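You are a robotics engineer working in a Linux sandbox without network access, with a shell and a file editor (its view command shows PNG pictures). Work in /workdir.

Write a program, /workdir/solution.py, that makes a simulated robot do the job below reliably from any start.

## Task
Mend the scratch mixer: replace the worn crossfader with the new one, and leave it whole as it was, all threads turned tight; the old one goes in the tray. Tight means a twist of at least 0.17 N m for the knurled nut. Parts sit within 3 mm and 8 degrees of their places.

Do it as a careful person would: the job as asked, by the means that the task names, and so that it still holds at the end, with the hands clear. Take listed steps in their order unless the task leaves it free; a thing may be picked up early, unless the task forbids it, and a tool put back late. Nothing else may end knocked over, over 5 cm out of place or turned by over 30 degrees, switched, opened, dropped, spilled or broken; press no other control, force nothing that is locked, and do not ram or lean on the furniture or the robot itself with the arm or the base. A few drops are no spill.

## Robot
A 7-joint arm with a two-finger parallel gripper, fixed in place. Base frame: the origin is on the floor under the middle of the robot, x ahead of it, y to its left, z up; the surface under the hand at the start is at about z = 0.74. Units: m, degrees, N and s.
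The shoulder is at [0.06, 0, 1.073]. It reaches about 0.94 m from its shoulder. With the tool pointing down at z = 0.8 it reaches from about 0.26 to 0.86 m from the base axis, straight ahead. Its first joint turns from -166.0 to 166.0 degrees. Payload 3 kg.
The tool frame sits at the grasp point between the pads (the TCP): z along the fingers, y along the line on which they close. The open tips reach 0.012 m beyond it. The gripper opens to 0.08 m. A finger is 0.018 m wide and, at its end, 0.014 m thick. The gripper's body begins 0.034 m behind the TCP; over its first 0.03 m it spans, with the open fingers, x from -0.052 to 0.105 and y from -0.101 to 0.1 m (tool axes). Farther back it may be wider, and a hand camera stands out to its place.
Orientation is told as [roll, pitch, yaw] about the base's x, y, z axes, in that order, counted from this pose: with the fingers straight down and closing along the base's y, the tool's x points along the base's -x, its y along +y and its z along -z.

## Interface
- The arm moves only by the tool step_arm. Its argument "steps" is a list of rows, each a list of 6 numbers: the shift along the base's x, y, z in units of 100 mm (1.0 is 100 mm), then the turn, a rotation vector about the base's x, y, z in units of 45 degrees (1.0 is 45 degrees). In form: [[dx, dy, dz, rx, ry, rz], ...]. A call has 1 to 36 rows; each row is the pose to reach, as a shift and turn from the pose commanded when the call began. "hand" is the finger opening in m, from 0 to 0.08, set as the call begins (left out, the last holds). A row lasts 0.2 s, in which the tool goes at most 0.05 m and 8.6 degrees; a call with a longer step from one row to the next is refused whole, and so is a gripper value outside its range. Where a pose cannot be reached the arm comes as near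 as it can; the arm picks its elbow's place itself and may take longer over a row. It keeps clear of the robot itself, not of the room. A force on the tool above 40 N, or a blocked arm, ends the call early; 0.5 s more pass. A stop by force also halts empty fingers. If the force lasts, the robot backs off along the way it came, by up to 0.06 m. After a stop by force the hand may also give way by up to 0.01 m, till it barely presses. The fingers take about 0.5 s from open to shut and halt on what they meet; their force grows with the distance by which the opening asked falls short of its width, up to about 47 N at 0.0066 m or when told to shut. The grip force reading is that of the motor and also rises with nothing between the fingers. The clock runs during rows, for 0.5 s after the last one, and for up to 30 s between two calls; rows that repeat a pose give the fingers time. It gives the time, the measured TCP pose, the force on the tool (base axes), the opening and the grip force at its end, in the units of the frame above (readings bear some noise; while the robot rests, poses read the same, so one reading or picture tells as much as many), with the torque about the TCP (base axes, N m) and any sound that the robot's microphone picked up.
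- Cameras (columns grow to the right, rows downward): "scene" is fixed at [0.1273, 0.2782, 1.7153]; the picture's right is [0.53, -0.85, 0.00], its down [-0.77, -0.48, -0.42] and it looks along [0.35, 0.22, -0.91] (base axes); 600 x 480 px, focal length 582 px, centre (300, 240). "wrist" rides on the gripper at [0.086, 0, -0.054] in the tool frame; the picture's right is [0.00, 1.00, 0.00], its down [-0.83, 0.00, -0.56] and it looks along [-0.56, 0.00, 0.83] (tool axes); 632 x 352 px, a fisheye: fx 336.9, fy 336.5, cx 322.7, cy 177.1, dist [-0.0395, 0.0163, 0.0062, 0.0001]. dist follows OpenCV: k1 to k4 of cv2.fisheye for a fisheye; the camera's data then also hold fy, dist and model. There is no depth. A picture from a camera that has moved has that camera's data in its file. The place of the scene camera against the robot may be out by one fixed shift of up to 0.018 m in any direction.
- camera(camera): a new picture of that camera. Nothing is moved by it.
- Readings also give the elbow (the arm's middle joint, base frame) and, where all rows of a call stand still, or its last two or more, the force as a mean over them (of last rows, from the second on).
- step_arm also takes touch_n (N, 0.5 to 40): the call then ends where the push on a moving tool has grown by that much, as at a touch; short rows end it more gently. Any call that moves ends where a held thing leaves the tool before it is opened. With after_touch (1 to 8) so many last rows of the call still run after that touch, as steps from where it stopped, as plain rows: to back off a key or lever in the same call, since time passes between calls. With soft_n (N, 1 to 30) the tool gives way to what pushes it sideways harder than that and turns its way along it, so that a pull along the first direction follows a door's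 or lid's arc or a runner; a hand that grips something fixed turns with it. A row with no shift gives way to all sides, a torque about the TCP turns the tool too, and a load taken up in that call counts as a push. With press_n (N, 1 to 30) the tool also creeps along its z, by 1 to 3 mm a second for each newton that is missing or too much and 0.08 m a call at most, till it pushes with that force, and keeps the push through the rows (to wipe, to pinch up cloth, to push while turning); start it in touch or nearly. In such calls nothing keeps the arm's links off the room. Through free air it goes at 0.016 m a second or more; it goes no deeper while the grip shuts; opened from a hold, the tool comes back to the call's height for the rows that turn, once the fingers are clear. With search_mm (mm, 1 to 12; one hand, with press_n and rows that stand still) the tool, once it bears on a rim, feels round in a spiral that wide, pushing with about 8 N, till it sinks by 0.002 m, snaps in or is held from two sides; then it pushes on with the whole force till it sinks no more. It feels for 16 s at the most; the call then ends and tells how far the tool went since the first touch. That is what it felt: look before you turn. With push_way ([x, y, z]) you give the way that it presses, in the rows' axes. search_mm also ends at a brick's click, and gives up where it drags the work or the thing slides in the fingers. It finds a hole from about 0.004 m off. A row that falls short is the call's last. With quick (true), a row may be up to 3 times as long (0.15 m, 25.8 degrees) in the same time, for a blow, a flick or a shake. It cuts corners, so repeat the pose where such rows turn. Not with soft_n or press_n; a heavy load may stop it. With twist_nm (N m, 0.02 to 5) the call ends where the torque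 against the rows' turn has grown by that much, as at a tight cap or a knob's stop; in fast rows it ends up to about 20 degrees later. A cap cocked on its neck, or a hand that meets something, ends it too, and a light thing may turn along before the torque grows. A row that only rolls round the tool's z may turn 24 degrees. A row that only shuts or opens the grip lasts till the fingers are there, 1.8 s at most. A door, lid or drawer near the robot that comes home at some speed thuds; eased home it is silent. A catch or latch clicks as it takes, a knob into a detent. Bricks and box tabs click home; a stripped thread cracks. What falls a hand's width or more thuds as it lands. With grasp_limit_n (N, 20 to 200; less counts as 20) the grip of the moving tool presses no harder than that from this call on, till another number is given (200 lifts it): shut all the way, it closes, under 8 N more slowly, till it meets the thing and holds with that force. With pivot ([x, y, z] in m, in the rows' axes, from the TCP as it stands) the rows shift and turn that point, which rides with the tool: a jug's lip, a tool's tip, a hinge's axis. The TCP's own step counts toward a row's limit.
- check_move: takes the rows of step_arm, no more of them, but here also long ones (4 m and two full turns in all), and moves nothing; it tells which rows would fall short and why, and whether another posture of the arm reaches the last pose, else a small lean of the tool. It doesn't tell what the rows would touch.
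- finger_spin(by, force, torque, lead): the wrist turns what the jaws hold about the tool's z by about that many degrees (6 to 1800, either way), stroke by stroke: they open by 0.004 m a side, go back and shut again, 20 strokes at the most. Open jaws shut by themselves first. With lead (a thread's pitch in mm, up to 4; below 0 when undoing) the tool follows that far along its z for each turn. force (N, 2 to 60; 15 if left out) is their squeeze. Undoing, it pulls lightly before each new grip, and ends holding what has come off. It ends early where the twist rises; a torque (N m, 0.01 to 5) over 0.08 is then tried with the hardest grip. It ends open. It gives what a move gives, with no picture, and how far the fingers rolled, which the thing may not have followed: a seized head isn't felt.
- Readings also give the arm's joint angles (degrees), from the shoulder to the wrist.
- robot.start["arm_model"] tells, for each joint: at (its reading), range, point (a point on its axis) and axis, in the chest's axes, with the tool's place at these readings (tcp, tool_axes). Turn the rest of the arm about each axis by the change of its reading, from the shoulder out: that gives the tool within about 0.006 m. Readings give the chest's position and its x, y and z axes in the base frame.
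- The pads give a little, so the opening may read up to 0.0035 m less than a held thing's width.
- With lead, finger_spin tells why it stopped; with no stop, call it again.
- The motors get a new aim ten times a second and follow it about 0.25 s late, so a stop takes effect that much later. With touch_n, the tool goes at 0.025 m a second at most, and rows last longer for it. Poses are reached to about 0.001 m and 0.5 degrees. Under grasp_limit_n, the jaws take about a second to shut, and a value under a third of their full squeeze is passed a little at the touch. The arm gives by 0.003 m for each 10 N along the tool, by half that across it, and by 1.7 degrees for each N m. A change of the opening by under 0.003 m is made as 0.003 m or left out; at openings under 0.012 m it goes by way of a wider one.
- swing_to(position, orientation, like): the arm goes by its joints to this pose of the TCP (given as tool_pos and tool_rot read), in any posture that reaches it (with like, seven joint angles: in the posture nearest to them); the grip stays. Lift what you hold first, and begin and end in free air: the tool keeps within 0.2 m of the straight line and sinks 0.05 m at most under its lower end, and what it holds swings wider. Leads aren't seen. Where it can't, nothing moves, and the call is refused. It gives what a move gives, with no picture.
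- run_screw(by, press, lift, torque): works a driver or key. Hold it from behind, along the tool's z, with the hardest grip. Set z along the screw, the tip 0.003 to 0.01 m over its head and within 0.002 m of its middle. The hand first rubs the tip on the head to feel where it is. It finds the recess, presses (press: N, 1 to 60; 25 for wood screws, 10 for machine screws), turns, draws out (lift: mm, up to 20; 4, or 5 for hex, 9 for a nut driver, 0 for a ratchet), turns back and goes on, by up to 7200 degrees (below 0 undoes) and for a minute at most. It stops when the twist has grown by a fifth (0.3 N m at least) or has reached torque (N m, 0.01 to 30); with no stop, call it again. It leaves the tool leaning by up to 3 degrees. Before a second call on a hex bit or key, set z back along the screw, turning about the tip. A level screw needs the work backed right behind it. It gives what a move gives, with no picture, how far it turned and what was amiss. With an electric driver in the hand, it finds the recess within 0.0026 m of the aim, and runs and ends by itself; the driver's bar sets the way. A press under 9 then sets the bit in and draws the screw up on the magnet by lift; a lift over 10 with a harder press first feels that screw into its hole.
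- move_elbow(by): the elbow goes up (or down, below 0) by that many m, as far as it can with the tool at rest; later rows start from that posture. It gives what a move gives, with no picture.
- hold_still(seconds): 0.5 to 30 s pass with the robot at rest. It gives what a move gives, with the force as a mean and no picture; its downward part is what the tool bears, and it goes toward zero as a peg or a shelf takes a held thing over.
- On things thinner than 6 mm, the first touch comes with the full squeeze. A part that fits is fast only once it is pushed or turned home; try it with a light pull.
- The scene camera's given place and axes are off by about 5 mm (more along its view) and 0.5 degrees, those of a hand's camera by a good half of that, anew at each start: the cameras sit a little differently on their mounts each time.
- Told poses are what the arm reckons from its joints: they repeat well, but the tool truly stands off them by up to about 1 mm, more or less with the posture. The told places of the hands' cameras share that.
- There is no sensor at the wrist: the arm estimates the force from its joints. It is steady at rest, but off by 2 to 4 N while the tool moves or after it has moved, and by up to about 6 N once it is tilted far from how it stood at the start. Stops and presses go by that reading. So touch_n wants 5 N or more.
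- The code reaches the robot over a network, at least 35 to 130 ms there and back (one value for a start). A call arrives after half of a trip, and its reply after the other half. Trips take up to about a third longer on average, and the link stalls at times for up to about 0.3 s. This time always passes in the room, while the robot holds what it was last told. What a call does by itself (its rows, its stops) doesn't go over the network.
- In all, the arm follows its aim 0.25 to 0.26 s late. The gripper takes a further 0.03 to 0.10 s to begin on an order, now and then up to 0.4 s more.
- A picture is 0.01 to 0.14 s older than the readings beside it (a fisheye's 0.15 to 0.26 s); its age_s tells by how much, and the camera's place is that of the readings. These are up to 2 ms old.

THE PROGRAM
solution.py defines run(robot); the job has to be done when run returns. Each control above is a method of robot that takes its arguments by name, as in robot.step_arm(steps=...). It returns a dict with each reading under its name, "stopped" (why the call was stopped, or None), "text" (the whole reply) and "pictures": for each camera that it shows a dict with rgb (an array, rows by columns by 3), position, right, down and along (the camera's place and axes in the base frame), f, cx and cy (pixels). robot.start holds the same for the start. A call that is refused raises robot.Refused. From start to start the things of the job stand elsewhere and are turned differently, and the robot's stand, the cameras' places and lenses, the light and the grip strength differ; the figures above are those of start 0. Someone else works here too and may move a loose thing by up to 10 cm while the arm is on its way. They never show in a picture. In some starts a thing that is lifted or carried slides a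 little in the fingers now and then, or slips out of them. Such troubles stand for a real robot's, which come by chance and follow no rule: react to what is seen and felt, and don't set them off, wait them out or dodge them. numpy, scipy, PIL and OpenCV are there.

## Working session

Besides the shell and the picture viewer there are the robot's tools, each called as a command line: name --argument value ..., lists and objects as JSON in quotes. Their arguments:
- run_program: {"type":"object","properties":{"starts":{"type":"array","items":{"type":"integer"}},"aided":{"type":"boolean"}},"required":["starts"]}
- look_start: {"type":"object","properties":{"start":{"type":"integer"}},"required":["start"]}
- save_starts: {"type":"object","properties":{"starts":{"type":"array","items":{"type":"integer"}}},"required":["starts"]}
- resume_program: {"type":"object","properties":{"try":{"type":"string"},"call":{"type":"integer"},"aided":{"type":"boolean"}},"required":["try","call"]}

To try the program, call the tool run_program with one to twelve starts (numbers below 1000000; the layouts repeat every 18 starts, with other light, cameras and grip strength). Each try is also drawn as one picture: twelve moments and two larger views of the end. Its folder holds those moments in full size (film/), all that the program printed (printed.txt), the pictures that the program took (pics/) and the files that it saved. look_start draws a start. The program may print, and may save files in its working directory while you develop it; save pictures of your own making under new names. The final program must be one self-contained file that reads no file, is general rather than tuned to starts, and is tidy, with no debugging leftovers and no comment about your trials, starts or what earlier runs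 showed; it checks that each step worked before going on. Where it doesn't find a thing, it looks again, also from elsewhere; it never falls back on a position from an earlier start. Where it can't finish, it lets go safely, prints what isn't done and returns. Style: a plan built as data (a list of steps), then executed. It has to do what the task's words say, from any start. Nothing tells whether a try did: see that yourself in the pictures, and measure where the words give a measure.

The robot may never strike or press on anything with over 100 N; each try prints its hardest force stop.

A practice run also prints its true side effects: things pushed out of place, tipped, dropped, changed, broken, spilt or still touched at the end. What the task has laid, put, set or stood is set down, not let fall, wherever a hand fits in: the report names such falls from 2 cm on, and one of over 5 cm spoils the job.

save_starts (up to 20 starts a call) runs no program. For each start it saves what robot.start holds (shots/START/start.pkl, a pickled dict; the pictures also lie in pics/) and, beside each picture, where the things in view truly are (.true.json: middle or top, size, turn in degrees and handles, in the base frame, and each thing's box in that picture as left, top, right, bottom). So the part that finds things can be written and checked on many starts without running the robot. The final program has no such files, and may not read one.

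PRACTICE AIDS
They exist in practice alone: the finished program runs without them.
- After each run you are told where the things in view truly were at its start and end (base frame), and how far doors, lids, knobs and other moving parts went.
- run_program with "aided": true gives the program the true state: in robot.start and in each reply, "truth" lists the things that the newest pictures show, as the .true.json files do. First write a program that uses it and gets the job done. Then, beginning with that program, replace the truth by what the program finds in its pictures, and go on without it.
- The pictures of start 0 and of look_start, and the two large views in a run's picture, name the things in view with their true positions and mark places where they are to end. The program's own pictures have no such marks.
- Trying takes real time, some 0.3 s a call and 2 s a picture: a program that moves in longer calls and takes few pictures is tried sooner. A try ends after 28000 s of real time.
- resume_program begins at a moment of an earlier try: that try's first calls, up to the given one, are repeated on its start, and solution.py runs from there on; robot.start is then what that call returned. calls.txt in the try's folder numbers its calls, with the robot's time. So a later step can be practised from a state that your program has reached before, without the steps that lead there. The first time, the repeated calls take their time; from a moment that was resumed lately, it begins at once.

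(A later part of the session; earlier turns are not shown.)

run_program --starts '[130,131,132,133,134,135,136,137,138,139,140,141]'

```text
start 130: the program ran to its end; ended at 842 s after 457 calls; force stops 0; side effects: none; picture: runs/068_start130/film.png
truly, at the start (base frame, m): scratch mixer middle [0.534, 0.285, 0.781], turned -87.0 degrees; fader cover middle [0.458, 0.281, 0.804], turned -87.0 degrees; fader cap middle [0.458, 0.281, 0.824], turned -87.0 degrees; new crossfader middle [0.489, 0.091, 0.751], turned 64.0 degrees; knurled nut middle [0.455, 0.332, 0.82], turned -87.0 degrees; knurled nut middle [0.461, 0.23, 0.82], turned -87.0 degrees; worn crossfader middle [0.458, 0.281, 0.805], turned -87.0 degrees; scrap tray top [0.641, 0.503, 0.744], turned -62.0 degrees; scratch mixer channel one fader middle [0.561, 0.327, 0.801], slid to 0.036 (shut 0.0, open 0.045); scratch mixer channel two fader middle [0.565, 0.247, 0.801], slid to 0.036 (shut 0.0, open 0.045)
truly, at the end (base frame, m): scratch mixer middle [0.533, 0.285, 0.781], turned -87.0 degrees; fader cover middle [0.457, 0.281, 0.804], turned -87.0 degrees; fader cap middle [0.671, 0.078, 0.749], turned 15.0 degrees; new crossfader middle [0.489, 0.091, 0.751], turned 64.0 degrees; knurled nut middle [0.451, -0.082, 0.748], turned -40.0 degrees; knurled nut middle [0.47, 0.019, 0.748], turned 114.0 degrees; worn crossfader middle [0.457, 0.281, 0.805], turned -87.0 degrees; scrap tray top [0.641, 0.503, 0.744], turned -62.0 degrees; speaker driver middle [0.535, -0.11, 0.748], turned -90.0 degrees; felt ring middle [0.535, -0.19, 0.749], turned -90.0 degrees; grille cap middle [0.63, -0.11, 0.75], turned -90.0 degrees; spare part holder middle [0.59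, 0.109, 0.747], turned -92.0 degrees; ear cup middle [0.655, -0.241, 0.753], turned -90.0 degrees; ear pad middle [0.725, -0.115, 0.749], turned -90.0 degrees; scratch mixer channel two fader middle [0.565, 0.247, 0.801], slid to 0.036 (shut 0.0, open 0.045); scratch mixer channel two gain knob middle [0.619, 0.226, 0.803], turned to -0.0 degrees (shut -140.0, open 140.0)
truly, parts that move: scratch mixer channel one fader slides from 0 (shut) to 45 (open) mm: 36 at the start, 36 to 36 on the way, 36 at the end; scratch mixer channel two fader slides from 0 (shut) to 45 (open) mm: 36 at the start, 36 to 36 on the way, 36 at the end; scratch mixer channel one gain knob turns from -140 (shut) to 140 (open) degrees: 0 at the start, 0 to 0 on the way, -0 at the end; scratch mixer channel two gain knob turns from -140 (shut) to 140 (open) degrees: 0 at the start, 0 to 0 on the way, -0 at the end
DROP cap wall 0 tilt 0
pull off the cap: dropped
pull off the cap: the fingers missed the cap
pull off the cap: the cap is no longer where it was
DROP right nut wall 0 tilt 20
undo the right nut: dropped
DROP left nut wall 1 tilt 35
undo the left nut: dropped
undo the left nut: the fingers met something on their way to the left nut
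undo the left nut: the fingers met something on their way to the left nut
undo the left nut: the left nut is not to be found
undo the left nut: the fingers met something on their way to the left nut
Done: the new fader is in, the mixer is whole and the worn fader is in the tray.
t=841 calls=457 cpu=266

start 131: the program ran to its end; ended at 973 s after 559 calls; force stops 0; side effects: none; picture: runs/068_start131/film.png
truly, at the start (base frame, m): scratch mixer middle [0.583, 0.288, 0.781], turned -89.0 degrees; fader cover middle [0.507, 0.286, 0.804], turned -89.0 degrees; fader cap middle [0.507, 0.286, 0.824], turned -89.0 degrees; new crossfader middle [0.486, 0.094, 0.751], turned 109.0 degrees; knurled nut middle [0.506, 0.337, 0.82], turned -89.0 degrees; knurled nut middle [0.508, 0.235, 0.82], turned -89.0 degrees; worn crossfader middle [0.507, 0.286, 0.805], turned -89.0 degrees; scrap tray top [0.59, 0.522, 0.744], turned -90.0 degrees; scratch mixer channel one fader middle [0.611, 0.329, 0.801], slid to 0.036 (shut 0.0, open 0.045); scratch mixer channel two fader middle [0.613, 0.249, 0.801], slid to 0.036 (shut 0.0, open 0.045); scratch mixer channel one gain knob middle [0.663, 0.354, 0.803], turned to 0.0 degrees (shut -140.0, open 140.0); scratch mixer channel two gain knob middle [0.666, 0.226, 0.803], turned to 0.0 degrees (shut -140.0, open 140.0); spare part holder middle [0.585, 0.11, 0.747], turned -90.0 degrees; tray middle [0.59, 0.522, 0.752], turned -90.0 degrees
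truly, at the end (base frame, m): scratch mixer middle [0.583, 0.289, 0.781], turned -89.0 degrees; fader cover middle [0.507, 0.287, 0.804], turned -89.0 degrees; fader cap middle [0.418, 0.168, 0.747], turned -15.0 degrees; new crossfader middle [0.486, 0.094, 0.751], turned 109.0 degrees; knurled nut middle [0.506, 0.338, 0.82], turned -89.0 degrees; knurled nut middle [0.508, 0.236, 0.82], turned -89.0 degrees; worn crossfader middle [0.506, 0.287, 0.805], turned -89.0 degrees; scrap tray top [0.59, 0.522, 0.744], turned -90.0 degrees; spare part holder middle [0.585, 0.11, 0.747], turned -90.0 degrees; scratch mixer channel two fader middle [0.613, 0.249, 0.801], slid to 0.036 (shut 0.0, open 0.045); scratch mixer channel one fader middle [0.611, 0.329, 0.801], slid to 0.036 (shut 0.0, open 0.045); scratch mixer channel two gain knob middle [0.666, 0.226, 0.803], turned to -0.0 degrees (shut -140.0, open 140.0); scratch mixer channel one gain knob middle [0.663, 0.354, 0.803], turned to -0.0 degrees (shut -140.0, open 140.0); speaker driver middle [0.535, -0.11, 0.748], turned -90.0 degrees; grille cap middle [0.63, -0.11, 0.75], turned -90.0 degrees; felt ring middle [0.535, -0.19, 0.749], turned -90.0 degrees
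truly, parts that move: scratch mixer channel one fader slides from 0 (shut) to 45 (open) mm: 36 at the start, 36 to 36 on the way, 36 at the end; scratch mixer channel two fader slides from 0 (shut) to 45 (open) mm: 36 at the start, 36 to 36 on the way, 36 at the end; scratch mixer channel one gain knob turns from -140 (shut) to 140 (open) degrees: 0 at the start, 0 to 0 on the way, -0 at the end; scratch mixer channel two gain knob turns from -140 (shut) to 140 (open) degrees: 0 at the start, 0 to 0 on the way, -0 at the end
DROP cap wall 0 tilt 0
pull off the cap: dropped
pull off the cap: the cap is not to be found
pull off the cap: the cap is not to be found
pull off the cap: the cap is not to be found
pull off the cap: the cap is not to be found
pull off the cap: the cap is not rightly between the fingers
pull off the cap: the cap does not come to rest where it is meant to
pull off the cap: the cap does not come to rest where it is meant to
pull off the cap: the cap does not come to rest where it is meant to
pull off the cap: the cap does not come to rest where it is meant to
pull off the cap: the cap does not come to rest where it is meant to
pull off the cap: the cap does not come to rest where it is meant to
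pull off the cap: the cap does not come to rest where it is meant to
pull off the cap: the cap does not come to rest where it is meant to
let go: the cap does not come to rest where it is meant to
let go: the cap does not come to rest where it is meant to
let go: the cap does not come to rest where it is meant to
let go: the cap does not come to rest where it is meant to
let go: the cap does not come to rest where it is meant to
let go: the cap does not come to rest where it is meant to
let go: the cap does not come to rest where it is meant to
let go: the cap does not come to rest where it is meant to
Not done: pull off the cap; undo the right nut; undo the left nut
t=973 calls=559 cpu=445

start 132: the program ran to its end; ended at 1380 s after 861 calls; force stops 0; side effects: fader cap on the floor; picture: runs/068_start132/film.png
truly, at the start (base frame, m): scratch mixer middle [0.514, 0.431, 0.781], turned -87.0 degrees; fader cover middle [0.438, 0.427, 0.804], turned -87.0 degrees; fader cap middle [0.438, 0.427, 0.824], turned -87.0 degrees; new crossfader middle [0.623, 0.198, 0.751], turned 41.0 degrees; knurled nut middle [0.435, 0.478, 0.82], turned -87.0 degrees; knurled nut middle [0.44, 0.376, 0.82], turned -87.0 degrees; worn crossfader middle [0.438, 0.427, 0.805], turned -87.0 degrees; scrap tray top [0.535, 0.631, 0.744], turned -82.0 degrees; speaker driver middle [0.485, 0.04, 0.748], turned -90.0 degrees; spare part holder middle [0.535, 0.26, 0.747], turned -90.0 degrees; scratch mixer channel two fader middle [0.545, 0.393, 0.801], slid to 0.036 (shut 0.0, open 0.045); grille cap middle [0.58, 0.04, 0.75], turned -90.0 degrees; felt ring middle [0.485, -0.04, 0.749], turned -90.0 degrees; scratch mixer channel two gain knob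 middle [0.599, 0.371, 0.803], turned to 0.0 degrees (shut -140.0, open 140.0); scratch mixer channel one fader middle [0.541, 0.473, 0.801], slid to 0.036 (shut 0.0, open 0.045); ear pad middle [0.675, 0.035, 0.749], turned -90.0 degrees
truly, at the end (base frame, m): scratch mixer middle [0.514, 0.431, 0.781], turned -87.0 degrees; fader cover middle [0.438, 0.427, 0.804], turned -87.0 degrees; fader cap middle [0.012, 0.527, 0.009], turned 143.0 degrees; new crossfader middle [0.623, 0.198, 0.751], turned 41.0 degrees; knurled nut middle [0.435, 0.478, 0.82], turned -87.0 degrees; knurled nut middle [0.44, 0.376, 0.82], turned -87.0 degrees; worn crossfader middle [0.438, 0.427, 0.805], turned -87.0 degrees; scrap tray top [0.535, 0.631, 0.744], turned -82.0 degrees; end cap middle [0.414, -0.28, 0.76], turned -90.0 degrees; foam grip middle [0.47, -0.28, 0.76], turned -177.0 degrees; handle parts holder middle [0.47, -0.28, 0.748], turned -90.0 degrees; handle stem middle [0.526, -0.278, 0.757], turned -25.0 degrees; felt ring middle [0.485, -0.04, 0.749], turned -90.0 degrees; speaker driver middle [0.485, 0.04, 0.748], turned -90.0 degrees
truly, parts that move: scratch mixer channel two fader slides from 0 (shut) to 45 (open) mm: 36 at the start, 36 to 36 on the way, 36 at the end; scratch mixer channel two gain knob turns from -140 (shut) to 140 (open) degrees: 0 at the start, 0 to 0 on the way, -0 at the end; scratch mixer channel one fader slides from 0 (shut) to 45 (open) mm: 36 at the start, 36 to 36 on the way, 36 at the end; scratch mixer channel one gain knob turns from -140 (shut) to 140 (open) degrees: 0 at the start, 0 to 0 on the way, -0 at the end
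DROP cap wall 2 tilt 35
pull off the cap: dropped
pull off the cap: the cap is no longer where it was
pull off the cap: the cap is not to be found
pull off the cap: the cap is not to be found
pull off the cap: the cap is no longer where it was
pull off the cap: the cap is not to be found
pull off the cap: the cap is no longer where it was
pull off the cap: the fingers missed the cap
pull off the cap: the cap is not to be found
pull off the cap: the cap is not to be found
pull off the cap: the cap is not to be found
pull off the cap: the cap is no longer where it was
pull off the cap: the cap is not to be found
pull off the cap: the cap is not to be found
Not done: pull off the cap; undo the right nut; undo the left nut
t=1380 calls=861 cpu=682

start 133: the program ran to its end; ended at 527 s after 312 calls; force stops 0; side effects: none; picture: runs/068_start133/film.png
truly, at the start (base frame, m): scratch mixer middle [0.657, 0.383, 0.781], turned -85.0 degrees; fader cover middle [0.581, 0.376, 0.804], turned -85.0 degrees; fader cap middle [0.581, 0.376, 0.824], turned -85.0 degrees; new crossfader middle [0.674, 0.088, 0.751], turned -74.0 degrees; knurled nut middle [0.576, 0.427, 0.82], turned -85.0 degrees; knurled nut middle [0.586, 0.325, 0.82], turned -85.0 degrees; worn crossfader middle [0.581, 0.376, 0.805], turned -85.0 degrees; scrap tray top [0.628, 0.59, 0.744], turned -83.0 degrees; spare part holder middle [0.585, 0.21, 0.747], turned -90.0 degrees; scratch mixer channel two fader middle [0.69, 0.346, 0.801], slid to 0.036 (shut 0.0, open 0.045); scratch mixer channel one fader middle [0.682, 0.426, 0.801], slid to 0.036 (shut 0.0, open 0.045); speaker driver middle [0.535, -0.01, 0.748], turned -90.0 degrees; scratch mixer channel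 two gain knob middle [0.745, 0.327, 0.803], turned to 0.0 degrees (shut -140.0, open 140.0); grille cap middle [0.63, -0.01, 0.75], turned -90.0 degrees
truly, at the end (base frame, m): scratch mixer middle [0.657, 0.383, 0.781], turned -85.0 degrees; fader cover middle [0.581, 0.376, 0.804], turned -85.0 degrees; fader cap middle [0.61, 0.267, 0.747], turned 79.0 degrees; new crossfader middle [0.465, 0.335, 0.751], turned 135.0 degrees; knurled nut middle [0.576, 0.427, 0.82], turned -85.0 degrees; knurled nut middle [0.586, 0.325, 0.82], turned -85.0 degrees; worn crossfader middle [0.581, 0.376, 0.805], turned -85.0 degrees; scrap tray top [0.628, 0.59, 0.744], turned -83.0 degrees; spare part holder middle [0.584, 0.209, 0.747], turned -88.0 degrees; scratch mixer channel two fader middle [0.69, 0.346, 0.801], slid to 0.036 (shut 0.0, open 0.045); scratch mixer channel one fader middle [0.682, 0.426, 0.801], slid to 0.036 (shut 0.0, open 0.045); scratch mixer channel two gain knob middle [0.745, 0.327, 0.803], turned to 0.0 degrees (shut -140.0, open 140.0); scratch mixer channel one gain knob middle [0.732, 0.455, 0.803], turned to 0.0 degrees (shut -140.0, open 140.0); tray middle [0.628, 0.59, 0.752], turned -83.0 degrees; speaker driver middle [0.535, -0.01, 0.748], turned -90.0 degrees; grille cap middle [0.63, -0.01, 0.75], turned -90.0 degrees
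truly, parts that move: scratch mixer channel two fader slides from 0 (shut) to 45 (open) mm: 36 at the start, 36 to 36 on the way, 36 at the end; scratch mixer channel one fader slides from 0 (shut) to 45 (open) mm: 36 at the start, 36 to 36 on the way, 36 at the end; scratch mixer channel two gain knob turns from -140 (shut) to 140 (open) degrees: 0 at the start, 0 to 0 on the way, 0 at the end; scratch mixer channel one gain knob turns from -140 (shut) to 140 (open) degrees: 0 at the start, 0 to 0 on the way, 0 at the end
DROP cap wall 1 tilt 35
pull off the cap: dropped
pull off the cap: the cap is no longer where it was
pull off the cap: the fingers met something on their way to the cap
pull off the cap: the cap is not to be found
pull off the cap: the cap is no longer where it was
pull off the cap: the fingers met something on their way to the cap
pull off the cap: the cap is no longer where it was
pull off the cap: the cap does not come to rest where it is meant to
pull off the cap: the cap does not come to rest where it is meant to
pull off the cap: the cap does not come to rest where it is meant to
pull off the cap: the cap does not come to rest where it is meant to
pull off the cap: the cap does not come to rest where it is meant to
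pull off the cap: the cap does not come to rest where it is meant to
pull off the cap: the cap does not come to rest where it is meant to
Not done: pull off the cap; undo the right nut; undo the left nut
t=527 calls=312 cpu=213

start 134: the program ran to its end; ended at 399 s after 260 calls; force stops 0; side effects: fader cap is still touched; picture: runs/068_start134/film.png
truly, at the start (base frame, m): scratch mixer middle [0.672, 0.458, 0.781], turned -95.0 degrees; fader cover middle [0.596, 0.464, 0.804], turned -95.0 degrees; fader cap middle [0.596, 0.464, 0.824], turned -95.0 degrees; new crossfader middle [0.578, 0.275, 0.751], turned 170.0 degrees; knurled nut middle [0.6, 0.515, 0.82], turned -95.0 degrees; knurled nut middle [0.592, 0.413, 0.82], turned -95.0 degrees; worn crossfader middle [0.596, 0.464, 0.805], turned -95.0 degrees; scrap tray top [0.555, 0.661, 0.744], turned -90.0 degrees; spare part holder middle [0.685, 0.26, 0.747], turned -90.0 degrees; scratch mixer channel two fader middle [0.698, 0.416, 0.801], slid to 0.036 (shut 0.0, open 0.045); speaker driver middle [0.635, 0.04, 0.748], turned -90.0 degrees
truly, at the end (base frame, m): scratch mixer middle [0.672, 0.458, 0.781], turned -94.0 degrees; fader cover middle [0.596, 0.464, 0.804], turned -94.0 degrees; fader cap middle [0.602, -0.106, 0.751], turned 32.0 degrees; new crossfader middle [0.578, 0.278, 0.751], turned 171.0 degrees; knurled nut middle [0.6, 0.515, 0.82], turned -94.0 degrees; knurled nut middle [0.592, 0.413, 0.82], turned -94.0 degrees; worn crossfader middle [0.596, 0.464, 0.805], turned -94.0 degrees; scrap tray top [0.555, 0.661, 0.744], turned -90.0 degrees; felt ring middle [0.635, -0.04, 0.749], turned -90.0 degrees; speaker driver middle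 [0.635, 0.04, 0.748], turned -90.0 degrees; foam grip middle [0.62, -0.28, 0.76], turned -177.0 degrees; handle parts holder middle [0.62, -0.28, 0.748], turned -90.0 degrees; end cap middle [0.564, -0.28, 0.76], turned -90.0 degrees; handle stem middle [0.676, -0.278, 0.757], turned -25.0 degrees; grille cap middle [0.73, 0.04, 0.75], turned -90.0 degrees; spare part holder middle [0.685, 0.26, 0.747], turned -90.0 degrees
truly, parts that move: scratch mixer channel two fader slides from 0 (shut) to 45 (open) mm: 36 at the start, 36 to 36 on the way, 36 at the end; scratch mixer channel one fader slides from 0 (shut) to 45 (open) mm: 36 at the start, 36 to 36 on the way, 36 at the end; scratch mixer channel two gain knob turns from -140 (shut) to 140 (open) degrees: 0 at the start, 0 to 0 on the way, 0 at the end; scratch mixer channel one gain knob turns from -140 (shut) to 140 (open) degrees: 0 at the start, 0 to 0 on the way, 0 at the end
DROP cap wall 2 tilt 20
pull off the cap: dropped
pull off the cap: the cap does not come to rest where it is meant to
pull off the cap: the cap does not come to rest where it is meant to
pull off the cap: the cap does not come to rest where it is meant to
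pull off the cap: the cap does not come to rest where it is meant to
pull off the cap: the cap does not come to rest where it is meant to
pull off the cap: the cap does not come to rest where it is meant to
pull off the cap: the cap does not come to rest where it is meant to
pull off the cap: the cap does not come to rest where it is meant to
pull off the cap: the cap does not come to rest where it is meant to
pull off the cap: the cap does not come to rest where it is meant to
pull off the cap: the cap does not come to rest where it is meant to
pull off the cap: the cap does not come to rest where it is meant to
pull off the cap: the cap does not come to rest where it is meant to
let go: the cap does not come to rest where it is meant to
let go: the cap does not come to rest where it is meant to
let go: the cap does not come to rest where it is meant to
let go: the cap does not come to rest where it is meant to
let go: the cap does not come to rest where it is meant to
let go: the cap does not come to rest where it is meant to
let go: the cap does not come to rest where it is meant to
let go: the cap does not come to rest where it is meant to
let go: the cap does not come to rest where it is meant to
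let go: the cap does not come to rest where it is meant to
let go: the cap does not come to rest where it is meant to
let go: the cap does not come to rest where it is meant to
let go: the cap does not come to rest where it is meant to
let go: the cap does not come to rest where it is meant to
Not done: pull off the cap; undo the right nut; undo the left nut
t=399 calls=260 cpu=58

start 135: the program ran to its end; ended at 581 s after 329 calls; force stops 0; side effects: none; picture: runs/068_start135/film.png
truly, at the start (base frame, m): scratch mixer middle [0.623, 0.301, 0.781], turned -110.0 degrees; fader cover middle [0.551, 0.327, 0.804], turned -110.0 degrees; fader cap middle [0.551, 0.327, 0.824], turned -110.0 degrees; new crossfader middle [0.737, 0.008, 0.751], turned -70.0 degrees; knurled nut middle [0.569, 0.375, 0.82], turned -110.0 degrees; knurled nut middle [0.534, 0.279, 0.82], turned -110.0 degrees; worn crossfader middle [0.551, 0.327, 0.805], turned -110.0 degrees; scrap tray top [0.663, 0.53, 0.744], turned -97.0 degrees; scratch mixer channel two fader middle [0.637, 0.253, 0.801], slid to 0.036 (shut 0.0, open 0.045); scratch mixer channel two gain knob middle [0.678, 0.213, 0.803], turned to 0.0 degrees (shut -140.0, open 140.0); scratch mixer channel one fader middle [0.664, 0.329, 0.801], slid to 0.036 (shut 0.0, open 0.045); spare part holder middle [0.635, 0.11, 0.747], turned -90.0 degrees; scratch mixer channel one gain knob middle [0.722, 0.333, 0.803], turned to 0.0 degrees (shut -140.0, open 140.0)
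truly, at the end (base frame, m): scratch mixer middle [0.623, 0.302, 0.781], turned -110.0 degrees; fader cover middle [0.552, 0.328, 0.804], turned -110.0 degrees; fader cap middle [0.535, 0.095, 0.749], turned -45.0 degrees; new crossfader middle [0.737, 0.008, 0.751], turned -70.0 degrees; knurled nut middle [0.495, -0.025, 0.748], turned -150.0 degrees; knurled nut middle [0.534, 0.013, 0.748], turned 8.0 degrees; worn crossfader middle [0.552, 0.328, 0.805], turned -110.0 degrees; scrap tray top [0.663, 0.53, 0.744], turned -97.0 degrees; speaker driver middle [0.585, -0.11, 0.748], turned -90.0 degrees; spare part holder middle [0.631, 0.106, 0.747], turned -89.0 degrees; grille cap middle [0.68, -0.11, 0.75], turned -90.0 degrees; ear pad middle [0.775, -0.115, 0.749], turned -90.0 degrees; ear cup middle [0.705, -0.241, 0.753], turned -90.0 degrees; scratch mixer channel two gain knob middle [0.678, 0.213, 0.803], turned to -0.0 degrees (shut -140.0, open 140.0); scratch mixer channel two fader middle [0.637, 0.254, 0.801], slid to 0.036 (shut 0.0, open 0.045); scratch mixer channel one fader middle [0.665, 0.329, 0.801], slid to 0.036 (shut 0.0, open 0.045)
truly, parts that move: scratch mixer channel two fader slides from 0 (shut) to 45 (open) mm: 36 at the start, 36 to 36 on the way, 36 at the end; scratch mixer channel two gain knob turns from -140 (shut) to 140 (open) degrees: 0 at the start, 0 to 0 on the way, -0 at the end; scratch mixer channel one fader slides from 0 (shut) to 45 (open) mm: 36 at the start, 36 to 36 on the way, 36 at the end; scratch mixer channel one gain knob turns from -140 (shut) to 140 (open) degrees: 0 at the start, 0 to 0 on the way, -0 at the end
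DROP cap wall 0 tilt 0
pull off the cap: dropped
pull off the cap: the cap is no longer where it was
DROP right nut wall 0 tilt 0
undo the right nut: dropped
undo the right nut: the right nut is not rightly between the fingers
DROP left nut wall 1 tilt 35
undo the left nut: dropped
undo the left nut: the fingers missed the left nut
Done: the new fader is in, the mixer is whole and the worn fader is in the tray.
t=581 calls=329 cpu=156

start 136: the program ran to its end; ended at 173 s after 146 calls; force stops 0; side effects: none; picture: runs/068_start136/film.png
truly, at the start (base frame, m): scratch mixer middle [0.73, -0.12, 0.781], turned -134.0 degrees; fader cover middle [0.674, -0.068, 0.804], turned -134.0 degrees; fader cap middle [0.674, -0.068, 0.824], turned -134.0 degrees; new crossfader middle [0.636, -0.324, 0.751], turned 162.0 degrees; knurled nut middle [0.71, -0.031, 0.82], turned -134.0 degrees; knurled nut middle [0.639, -0.105, 0.82], turned -134.0 degrees; worn crossfader middle [0.674, -0.068, 0.805], turned -134.0 degrees; scrap tray top [0.82, 0.049, 0.744], turned -128.0 degrees
truly, at the end (base frame, m): scratch mixer middle [0.73, -0.12, 0.781], turned -134.0 degrees; fader cover middle [0.674, -0.068, 0.804], turned -134.0 degrees; fader cap middle [0.674, -0.068, 0.824], turned -134.0 degrees; new crossfader middle [0.636, -0.324, 0.751], turned 162.0 degrees; knurled nut middle [0.71, -0.031, 0.82], turned -134.0 degrees; knurled nut middle [0.639, -0.105, 0.82], turned -134.0 degrees; worn crossfader middle [0.674, -0.068, 0.805], turned -134.0 degrees; scrap tray top [0.82, 0.049, 0.744], turned -128.0 degrees
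truly, parts that move: scratch mixer channel one fader slides from 0 (shut) to 45 (open) mm: 36 at the start, 36 to 36 on the way, 36 at the end; scratch mixer channel two fader slides from 0 (shut) to 45 (open) mm: 36 at the start, 36 to 36 on the way, 36 at the end; scratch mixer channel one gain knob turns from -140 (shut) to 140 (open) degrees: 0 at the start, 0 to 0 on the way, 0 at the end; scratch mixer channel two gain knob turns from -140 (shut) to 140 (open) degrees: 0 at the start, 0 to 0 on the way, 0 at the end
untwist 14 [-21.9, 32.4, 143.8, 142.3, -20.2, 66.0, 28.4]
find the mixer, the tray and the new fader: row 7 steps farther than a row can; nothing moved
untwist 24 [6.9, 43.3, 125.3, 137.5, -35.2, 74.6, 37.0]
untwist 32 [47.3, 89.0, 121.9, 133.3, -66.2, 112.0, 60.7]
find the mixer, the tray and the new fader: the arm did not get where it was sent
untwist 40 [66.8, 78.9, 113.7, 122.2, -67.6, 103.5, 34.3]
find the mixer, the tray and the new fader: the arm did not get where it was sent
untwist 48 [67.4, 80.0, 114.4, 121.7, -67.8, 104.7, 40.9]
find the mixer, the tray and the new fader: the arm did not get where it was sent
untwist 56 [68.2, 81.7, 115.1, 121.8, -69.0, 106.4, 41.8]
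find the mixer, the tray and the new fader: the arm did not get where it was sent
untwist 64 [68.0, 82.0, 115.3, 122.0, -69.0, 106.3, 41.9]
find the mixer, the tray and the new fader: the arm did not get where it was sent
untwist 72 [67.6, 79.8, 114.4, 121.7, -67.8, 105.1, 41.4]
find the mixer, the tray and the new fader: the arm did not get where it was sent
untwist 80 [68.2, 82.1, 115.3, 122.1, -69.4, 106.4, 42.2]
find the mixer, the tray and the new fader: the arm did not get where it was sent
untwist 88 [67.5, 80.1, 114.5, 121.8, -67.8, 104.9, 41.3]
find the mixer, the tray and the new fader: the arm did not get where it was sent
untwist 96 [67.5, 80.2, 114.6, 121.9, -68.0, 104.8, 41.2]
find the mixer, the tray and the new fader: the arm did not get where it was sent
untwist 104 [67.5, 80.2, 114.5, 121.9, -68.0, 104.8, 41.2]
find the mixer, the tray and the new fader: the arm did not get where it was sent
untwist 112 [67.5, 80.3, 114.6, 121.9, -68.1, 105.0, 41.2]
find the mixer, the tray and the new fader: the arm did not get where it was sent
untwist 120 [67.7, 80.0, 114.5, 121.7, -68.1, 105.1, 41.3]
find the mixer, the tray and the new fader: the arm did not get where it was sent
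untwist 128 [68.3, 82.0, 115.3, 121.8, -68.8, 106.5, 42.1]
find the mixer, the tray and the new fader: the arm did not get where it was sent
Not done: find the mixer, the tray and the new fader; pull off the cap; undo the right nut; undo the left nut
t=173 calls=132 cpu=28

start 137: the program ran to its end; ended at 571 s after 322 calls; force stops 0; side effects: none; picture: runs/068_start137/film.png
truly, at the start (base frame, m): scratch mixer middle [0.594, 0.395, 0.781], turned -97.0 degrees; fader cover middle [0.519, 0.405, 0.804], turned -97.0 degrees; fader cap middle [0.519, 0.405, 0.824], turned -97.0 degrees; new crossfader middle [0.724, 0.216, 0.751], turned 178.0 degrees; knurled nut middle [0.526, 0.456, 0.82], turned -97.0 degrees; knurled nut middle [0.512, 0.355, 0.82], turned -97.0 degrees; worn crossfader middle [0.519, 0.405, 0.805], turned -97.0 degrees; scrap tray top [0.618, 0.605, 0.744], turned -99.0 degrees; speaker driver middle [0.585, -0.01, 0.748], turned -90.0 degrees; felt ring middle [0.585, -0.09, 0.749], turned -90.0 degrees; grille cap middle [0.68, -0.01, 0.75], turned -90.0 degrees; end cap middle [0.514, -0.33, 0.76], turned -90.0 degrees; ear cup middle [0.705, -0.141, 0.753], turned -90.0 degrees
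truly, at the end (base frame, m): scratch mixer middle [0.594, 0.395, 0.781], turned -97.0 degrees; fader cover middle [0.518, 0.405, 0.804], turned -98.0 degrees; fader cap middle [0.526, 0.157, 0.749], turned 59.0 degrees; new crossfader middle [0.724, 0.216, 0.751], turned 178.0 degrees; knurled nut middle [0.487, 0.057, 0.748], turned 135.0 degrees; knurled nut middle [0.525, 0.097, 0.748], turned -14.0 degrees; worn crossfader middle [0.518, 0.405, 0.805], turned -97.0 degrees; scrap tray top [0.618, 0.605, 0.744], turned -99.0 degrees; speaker driver middle [0.586, -0.012, 0.748], turned -89.0 degrees; felt ring middle [0.585, -0.09, 0.749], turned -90.0 degrees; spare part holder middle [0.635, 0.21, 0.747], turned -90.0 degrees; ear cup middle [0.705, -0.141, 0.753], turned -90.0 degrees; ear pad middle [0.775, -0.015, 0.749], turned -90.0 degrees; scratch mixer channel two gain knob middle [0.667, 0.321, 0.803], turned to -0.0 degrees (shut -140.0, open 140.0); scratch mixer channel two fader middle [0.618, 0.352, 0.801], slid to 0.036 (shut 0.0, open 0.045); end cap middle [0.514, -0.33, 0.76], turned -90.0 degrees
truly, parts that move: scratch mixer channel one fader slides from 0 (shut) to 45 (open) mm: 36 at the start, 36 to 36 on the way, 36 at the end; scratch mixer channel two fader slides from 0 (shut) to 45 (open) mm: 36 at the start, 36 to 36 on the way, 36 at the end; scratch mixer channel one gain knob turns from -140 (shut) to 140 (open) degrees: 0 at the start, 0 to 0 on the way, -0 at the end; scratch mixer channel two gain knob turns from -140 (shut) to 140 (open) degrees: 0 at the start, 0 to 0 on the way, -0 at the end
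DROP cap wall 0 tilt 0
pull off the cap: dropped
DROP right nut wall 1 tilt 0
undo the right nut: dropped
DROP left nut wall 1 tilt 20
undo the left nut: dropped
Done: the new fader is in, the mixer is whole and the worn fader is in the tray.
t=570 calls=322 cpu=123

start 138: the program ran to its end; ended at 729 s after 436 calls; force stops 0; side effects: none; picture: runs/068_start138/film.png
truly, at the start (base frame, m): scratch mixer middle [0.474, 0.456, 0.781], turned -76.0 degrees; fader cover middle [0.4, 0.438, 0.804], turned -76.0 degrees; fader cap middle [0.4, 0.438, 0.824], turned -76.0 degrees; new crossfader middle [0.393, 0.242, 0.751], turned -145.0 degrees; knurled nut middle [0.388, 0.488, 0.82], turned -76.0 degrees; knurled nut middle [0.412, 0.388, 0.82], turned -76.0 degrees; worn crossfader middle [0.4, 0.438, 0.805], turned -76.0 degrees; scrap tray top [0.502, 0.661, 0.744], turned -88.0 degrees
truly, at the end (base frame, m): scratch mixer middle [0.472, 0.454, 0.781], turned -76.0 degrees; fader cover middle [0.398, 0.436, 0.804], turned -76.0 degrees; fader cap middle [0.56, 0.187, 0.749], turned 106.0 degrees; new crossfader middle [0.393, 0.242, 0.751], turned -145.0 degrees; knurled nut middle [0.619, 0.206, 0.748], turned 76.0 degrees; knurled nut middle [0.6, 0.146, 0.748], turned 75.0 degrees; worn crossfader middle [0.398, 0.436, 0.805], turned -76.0 degrees; scrap tray top [0.502, 0.665, 0.744], turned -88.0 degrees; spare part holder middle [0.485, 0.26, 0.747], turned -90.0 degrees; grille cap middle [0.53, 0.04, 0.75], turned -90.0 degrees; scratch mixer channel two gain knob middle [0.567, 0.412, 0.803], turned to 0.0 degrees (shut -140.0, open 140.0); leaflet middle [0.791, 0.365, 0.873], turned -84.0 degrees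; scratch mixer channel two fader middle [0.51, 0.423, 0.801], slid to 0.036 (shut 0.0, open 0.045); speaker driver middle [0.439, 0.038, 0.748], turned -90.0 degrees; ear cup middle [0.555, -0.091, 0.753], turned -90.0 degrees; felt ring middle [0.435, -0.04, 0.749], turned -90.0 degrees
truly, parts that move: scratch mixer channel two fader slides from 0 (shut) to 45 (open) mm: 36 at the start, 36 to 36 on the way, 36 at the end; scratch mixer channel one fader slides from 0 (shut) to 45 (open) mm: 36 at the start, 36 to 36 on the way, 36 at the end; scratch mixer channel two gain knob turns from -140 (shut) to 140 (open) degrees: 0 at the start, 0 to 0 on the way, 0 at the end; scratch mixer channel one gain knob turns from -140 (shut) to 140 (open) degrees: 0 at the start, 0 to 0 on the way, 0 at the end
DROP cap wall 0 tilt 0
pull off the cap: dropped
pull off the cap: the cap is no longer where it was
pull off the cap: the cap is no longer where it was
pull off the cap: the fingers met something on their way to the cap
pull off the cap: the cap is no longer where it was
DROP right nut wall 1 tilt 20
undo the right nut: dropped
undo the right nut: the right nut does not come to rest where it is meant to
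DROP left nut wall 2 tilt 35
undo the left nut: dropped
undo the left nut: the left nut is not rightly between the fingers
Done: the new fader is in, the mixer is whole and the worn fader is in the tray.
t=729 calls=436 cpu=162

start 139: the program ran to its end; ended at 573 s after 326 calls; force stops 0; side effects: none; picture: runs/068_start139/film.png
truly, at the start (base frame, m): scratch mixer middle [0.676, 0.358, 0.781], turned -84.0 degrees; fader cover middle [0.6, 0.35, 0.804], turned -84.0 degrees; fader cap middle [0.6, 0.35, 0.824], turned -84.0 degrees; new crossfader middle [0.68, 0.113, 0.751], turned 26.0 degrees; knurled nut middle [0.595, 0.401, 0.82], turned -84.0 degrees; knurled nut middle [0.605, 0.3, 0.82], turned -84.0 degrees; worn crossfader middle [0.6, 0.35, 0.805], turned -84.0 degrees; scrap tray top [0.64, 0.564, 0.744], turned -86.0 degrees; scratch mixer channel two fader middle [0.709, 0.321, 0.801], slid to 0.036 (shut 0.0, open 0.045); scratch mixer channel one fader middle [0.701, 0.401, 0.801], slid to 0.036 (shut 0.0, open 0.045); scratch mixer channel two gain knob middle [0.764, 0.303, 0.803], turned to 0.0 degrees (shut -140.0, open 140.0)
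truly, at the end (base frame, m): scratch mixer middle [0.675, 0.358, 0.781], turned -84.0 degrees; fader cover middle [0.6, 0.35, 0.804], turned -84.0 degrees; fader cap middle [0.576, 0.131, 0.749], turned -44.0 degrees; new crossfader middle [0.68, 0.113, 0.751], turned 26.0 degrees; knurled nut middle [0.516, 0.052, 0.748], turned -105.0 degrees; knurled nut middle [0.516, 0.173, 0.748], turned -11.0 degrees; worn crossfader middle [0.6, 0.35, 0.805], turned -84.0 degrees; scrap tray top [0.64, 0.564, 0.744], turned -86.0 degrees; speaker driver middle [0.585, -0.06, 0.748], turned -90.0 degrees; spare part holder middle [0.756, 0.146, 0.747], turned -122.0 degrees; ear pad middle [0.775, -0.065, 0.749], turned -90.0 degrees; scratch mixer channel two fader middle [0.709, 0.321, 0.801], slid to 0.036 (shut 0.0, open 0.045); scratch mixer channel two gain knob middle [0.764, 0.303, 0.803], turned to -0.0 degrees (shut -140.0, open 140.0); scratch mixer channel one fader middle [0.7, 0.401, 0.801], slid to 0.036 (shut 0.0, open 0.045); scratch mixer channel one gain knob middle [0.75, 0.43, 0.803], turned to -0.0 degrees (shut -140.0, open 140.0)
truly, parts that move: scratch mixer channel two fader slides from 0 (shut) to 45 (open) mm: 36 at the start, 36 to 36 on the way, 36 at the end; scratch mixer channel one fader slides from 0 (shut) to 45 (open) mm: 36 at the start, 36 to 36 on the way, 36 at the end; scratch mixer channel two gain knob turns from -140 (shut) to 140 (open) degrees: 0 at the start, 0 to 0 on the way, -0 at the end; scratch mixer channel one gain knob turns from -140 (shut) to 140 (open) degrees: 0 at the start, 0 to 0 on the way, -0 at the end
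DROP cap wall 0 tilt 0
pull off the cap: dropped
DROP right nut wall 0 tilt 0
undo the right nut: dropped
DROP left nut wall 1 tilt 20
undo the left nut: dropped
undo the left nut: the left nut is not rightly between the fingers
Done: the new fader is in, the mixer is whole and the worn fader is in the tray.
t=573 calls=326 cpu=143

start 140: the program ran to its end; ended at 1434 s after 852 calls; force stops 0; side effects: fader nut0 on the floor; picture: runs/068_start140/film.png
truly, at the start (base frame, m): scratch mixer middle [0.631, 0.406, 0.781], turned -82.0 degrees; fader cover middle [0.556, 0.396, 0.804], turned -82.0 degrees; fader cap middle [0.556, 0.396, 0.824], turned -82.0 degrees; new crossfader middle [0.635, 0.124, 0.751], turned 91.0 degrees; knurled nut middle [0.549, 0.446, 0.82], turned -82.0 degrees; knurled nut middle [0.563, 0.345, 0.82], turned -82.0 degrees; worn crossfader middle [0.556, 0.396, 0.805], turned -82.0 degrees; scrap tray top [0.548, 0.631, 0.744], turned -94.0 degrees; spare part holder middle [0.585, 0.21, 0.747], turned -90.0 degrees; speaker driver middle [0.535, -0.01, 0.748], turned -90.0 degrees; grille cap middle [0.63, -0.01, 0.75], turned -90.0 degrees; scratch mixer channel two fader middle [0.666, 0.371, 0.801], slid to 0.036 (shut 0.0, open 0.045); felt ring middle [0.535, -0.09, 0.749], turned -90.0 degrees; scratch mixer channel two gain knob middle [0.721, 0.354, 0.803], turned to 0.0 degrees (shut -140.0, open 140.0); scratch mixer channel one fader middle [0.655, 0.45, 0.801], slid to 0.036 (shut 0.0, open 0.045); ear pad middle [0.725, -0.015, 0.749], turned -90.0 degrees
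truly, at the end (base frame, m): scratch mixer middle [0.631, 0.407, 0.781], turned -82.0 degrees; fader cover middle [0.556, 0.396, 0.804], turned -82.0 degrees; fader cap middle [0.496, 0.183, 0.749], turned 0.0 degrees; new crossfader middle [0.635, 0.124, 0.751], turned 91.0 degrees; knurled nut middle [0.495, 0.122, 0.748], turned 3.0 degrees; worn crossfader middle [0.556, 0.396, 0.805], turned -82.0 degrees; scrap tray top [0.548, 0.631, 0.744], turned -94.0 degrees; scratch mixer channel two fader middle [0.666, 0.371, 0.801], slid to 0.036 (shut 0.0, open 0.045); scratch mixer channel two gain knob middle [0.721, 0.354, 0.803], turned to -0.0 degrees (shut -140.0, open 140.0); scratch mixer channel one fader middle [0.655, 0.45, 0.801], slid to 0.036 (shut 0.0, open 0.045); spare part holder middle [0.585, 0.21, 0.747], turned -90.0 degrees; scratch mixer channel one gain knob middle [0.704, 0.481, 0.803], turned to -0.0 degrees (shut -140.0, open 140.0); tray middle [0.548, 0.631, 0.752], turned -94.0 degrees; leaflet middle [0.949, 0.358, 0.873], turned -96.0 degrees; grille cap middle [0.63, -0.01, 0.75], turned -90.0 degrees; speaker driver middle [0.535, -0.01, 0.748], turned -90.0 degrees
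truly, parts that move: scratch mixer channel two fader slides from 0 (shut) to 45 (open) mm: 36 at the start, 36 to 36 on the way, 36 at the end; scratch mixer channel two gain knob turns from -140 (shut) to 140 (open) degrees: 0 at the start, 0 to 0 on the way, -0 at the end; scratch mixer channel one fader slides from 0 (shut) to 45 (open) mm: 36 at the start, 36 to 36 on the way, 36 at the end; scratch mixer channel one gain knob turns from -140 (shut) to 140 (open) degrees: 0 at the start, 0 to 0 on the way, -0 at the end
DROP cap wall 0 tilt 0
pull off the cap: dropped
pull off the cap: the cap is not rightly between the fingers
DROP right nut wall 0 tilt 0
undo the right nut: dropped
undo the right nut: the right nut is not on its seat
undo the right nut: the fingers met something on their way to the right nut
DROP left nut wall 2 tilt 35
undo the left nut: dropped
undo the left nut: the left nut is not to be found
undo the left nut: the left nut is not to be found
undo the left nut: the fingers missed the left nut
undo the left nut: the fingers missed the left nut
undo the left nut: the left nut is not to be found
undo the left nut: the fingers missed the left nut
undo the left nut: the fingers missed the left nut
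undo the left nut: the left nut is no longer where it was
undo the left nut: the left nut is no longer where it was
undo the left nut: the fingers missed the left nut
undo the left nut: the left nut is no longer where it was
undo the left nut: the left nut is no longer where it was
undo the left nut: the left nut is no longer where it was
Not done: undo the left nut
t=1434 calls=852 cpu=557

start 141: the program ran to its end; ended at 537 s after 314 calls; force stops 0; side effects: none; picture: runs/068_start141/film.png
truly, at the start (base frame, m): scratch mixer middle [0.613, 0.358, 0.781], turned -102.0 degrees; fader cover middle [0.538, 0.374, 0.804], turned -102.0 degrees; fader cap middle [0.538, 0.374, 0.824], turned -102.0 degrees; new crossfader middle [0.619, 0.056, 0.751], turned -115.0 degrees; knurled nut middle [0.549, 0.424, 0.82], turned -102.0 degrees; knurled nut middle [0.527, 0.325, 0.82], turned -102.0 degrees; worn crossfader middle [0.538, 0.374, 0.805], turned -102.0 degrees; scrap tray top [0.671, 0.56, 0.744], turned -93.0 degrees; spare part holder middle [0.635, 0.16, 0.747], turned -90.0 degrees; scratch mixer channel two fader middle [0.633, 0.313, 0.801], slid to 0.036 (shut 0.0, open 0.045); speaker driver middle [0.585, -0.06, 0.748], turned -90.0 degrees; scratch mixer channel two gain knob middle [0.679, 0.278, 0.803], turned to 0.0 degrees (shut -140.0, open 140.0); grille cap middle [0.68, -0.06, 0.75], turned -90.0 degrees; felt ring middle [0.585, -0.14, 0.749], turned -90.0 degrees; scratch mixer channel one fader middle [0.65, 0.391, 0.801], slid to 0.036 (shut 0.0, open 0.045); scratch mixer channel one gain knob middle [0.706, 0.403, 0.803], turned to 0.0 degrees (shut -140.0, open 140.0)
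truly, at the end (base frame, m): scratch mixer middle [0.613, 0.359, 0.781], turned -103.0 degrees; fader cover middle [0.539, 0.375, 0.804], turned -103.0 degrees; fader cap middle [0.537, 0.158, 0.749], turned -45.0 degrees; new crossfader middle [0.619, 0.056, 0.751], turned -115.0 degrees; knurled nut middle [0.478, 0.139, 0.748], turned -164.0 degrees; knurled nut middle [0.557, 0.097, 0.748], turned -90.0 degrees; worn crossfader middle [0.539, 0.376, 0.805], turned -103.0 degrees; scrap tray top [0.671, 0.56, 0.744], turned -93.0 degrees; spare part holder middle [0.635, 0.16, 0.747], turned -90.0 degrees; scratch mixer channel two fader middle [0.633, 0.314, 0.801], slid to 0.036 (shut 0.0, open 0.045); speaker driver middle [0.589, -0.066, 0.748], turned -90.0 degrees; scratch mixer channel two gain knob middle [0.679, 0.279, 0.803], turned to -0.0 degrees (shut -140.0, open 140.0); grille cap middle [0.68, -0.06, 0.75], turned -90.0 degrees; scratch mixer channel one fader middle [0.65, 0.392, 0.801], slid to 0.036 (shut 0.0, open 0.045); felt ring middle [0.585, -0.14, 0.749], turned -90.0 degrees; scratch mixer channel one gain knob middle [0.707, 0.404, 0.803], turned to -0.0 degrees (shut -140.0, open 140.0)
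truly, parts that move: scratch mixer channel two fader slides from 0 (shut) to 45 (open) mm: 36 at the start, 36 to 36 on the way, 36 at the end; scratch mixer channel two gain knob turns from -140 (shut) to 140 (open) degrees: 0 at the start, 0 to 0 on the way, -0 at the end; scratch mixer channel one fader slides from 0 (shut) to 45 (open) mm: 36 at the start, 36 to 36 on the way, 36 at the end; scratch mixer channel one gain knob turns from -140 (shut) to 140 (open) degrees: 0 at the start, 0 to 0 on the way, -0 at the end
untwist 20 [74.7, -16.2, -80.6, 117.6, -17.8, 66.0, -128.1]
DROP cap wall 1 tilt 20
pull off the cap: dropped
pull off the cap: the cap is no longer where it was
DROP right nut wall 1 tilt 20
undo the right nut: dropped
DROP left nut wall 0 tilt 20
undo the left nut: dropped
undo the left nut: the left nut is no longer where it was
Done: the new fader is in, the mixer is whole and the worn fader is in the tray.
t=537 calls=314 cpu=86
```

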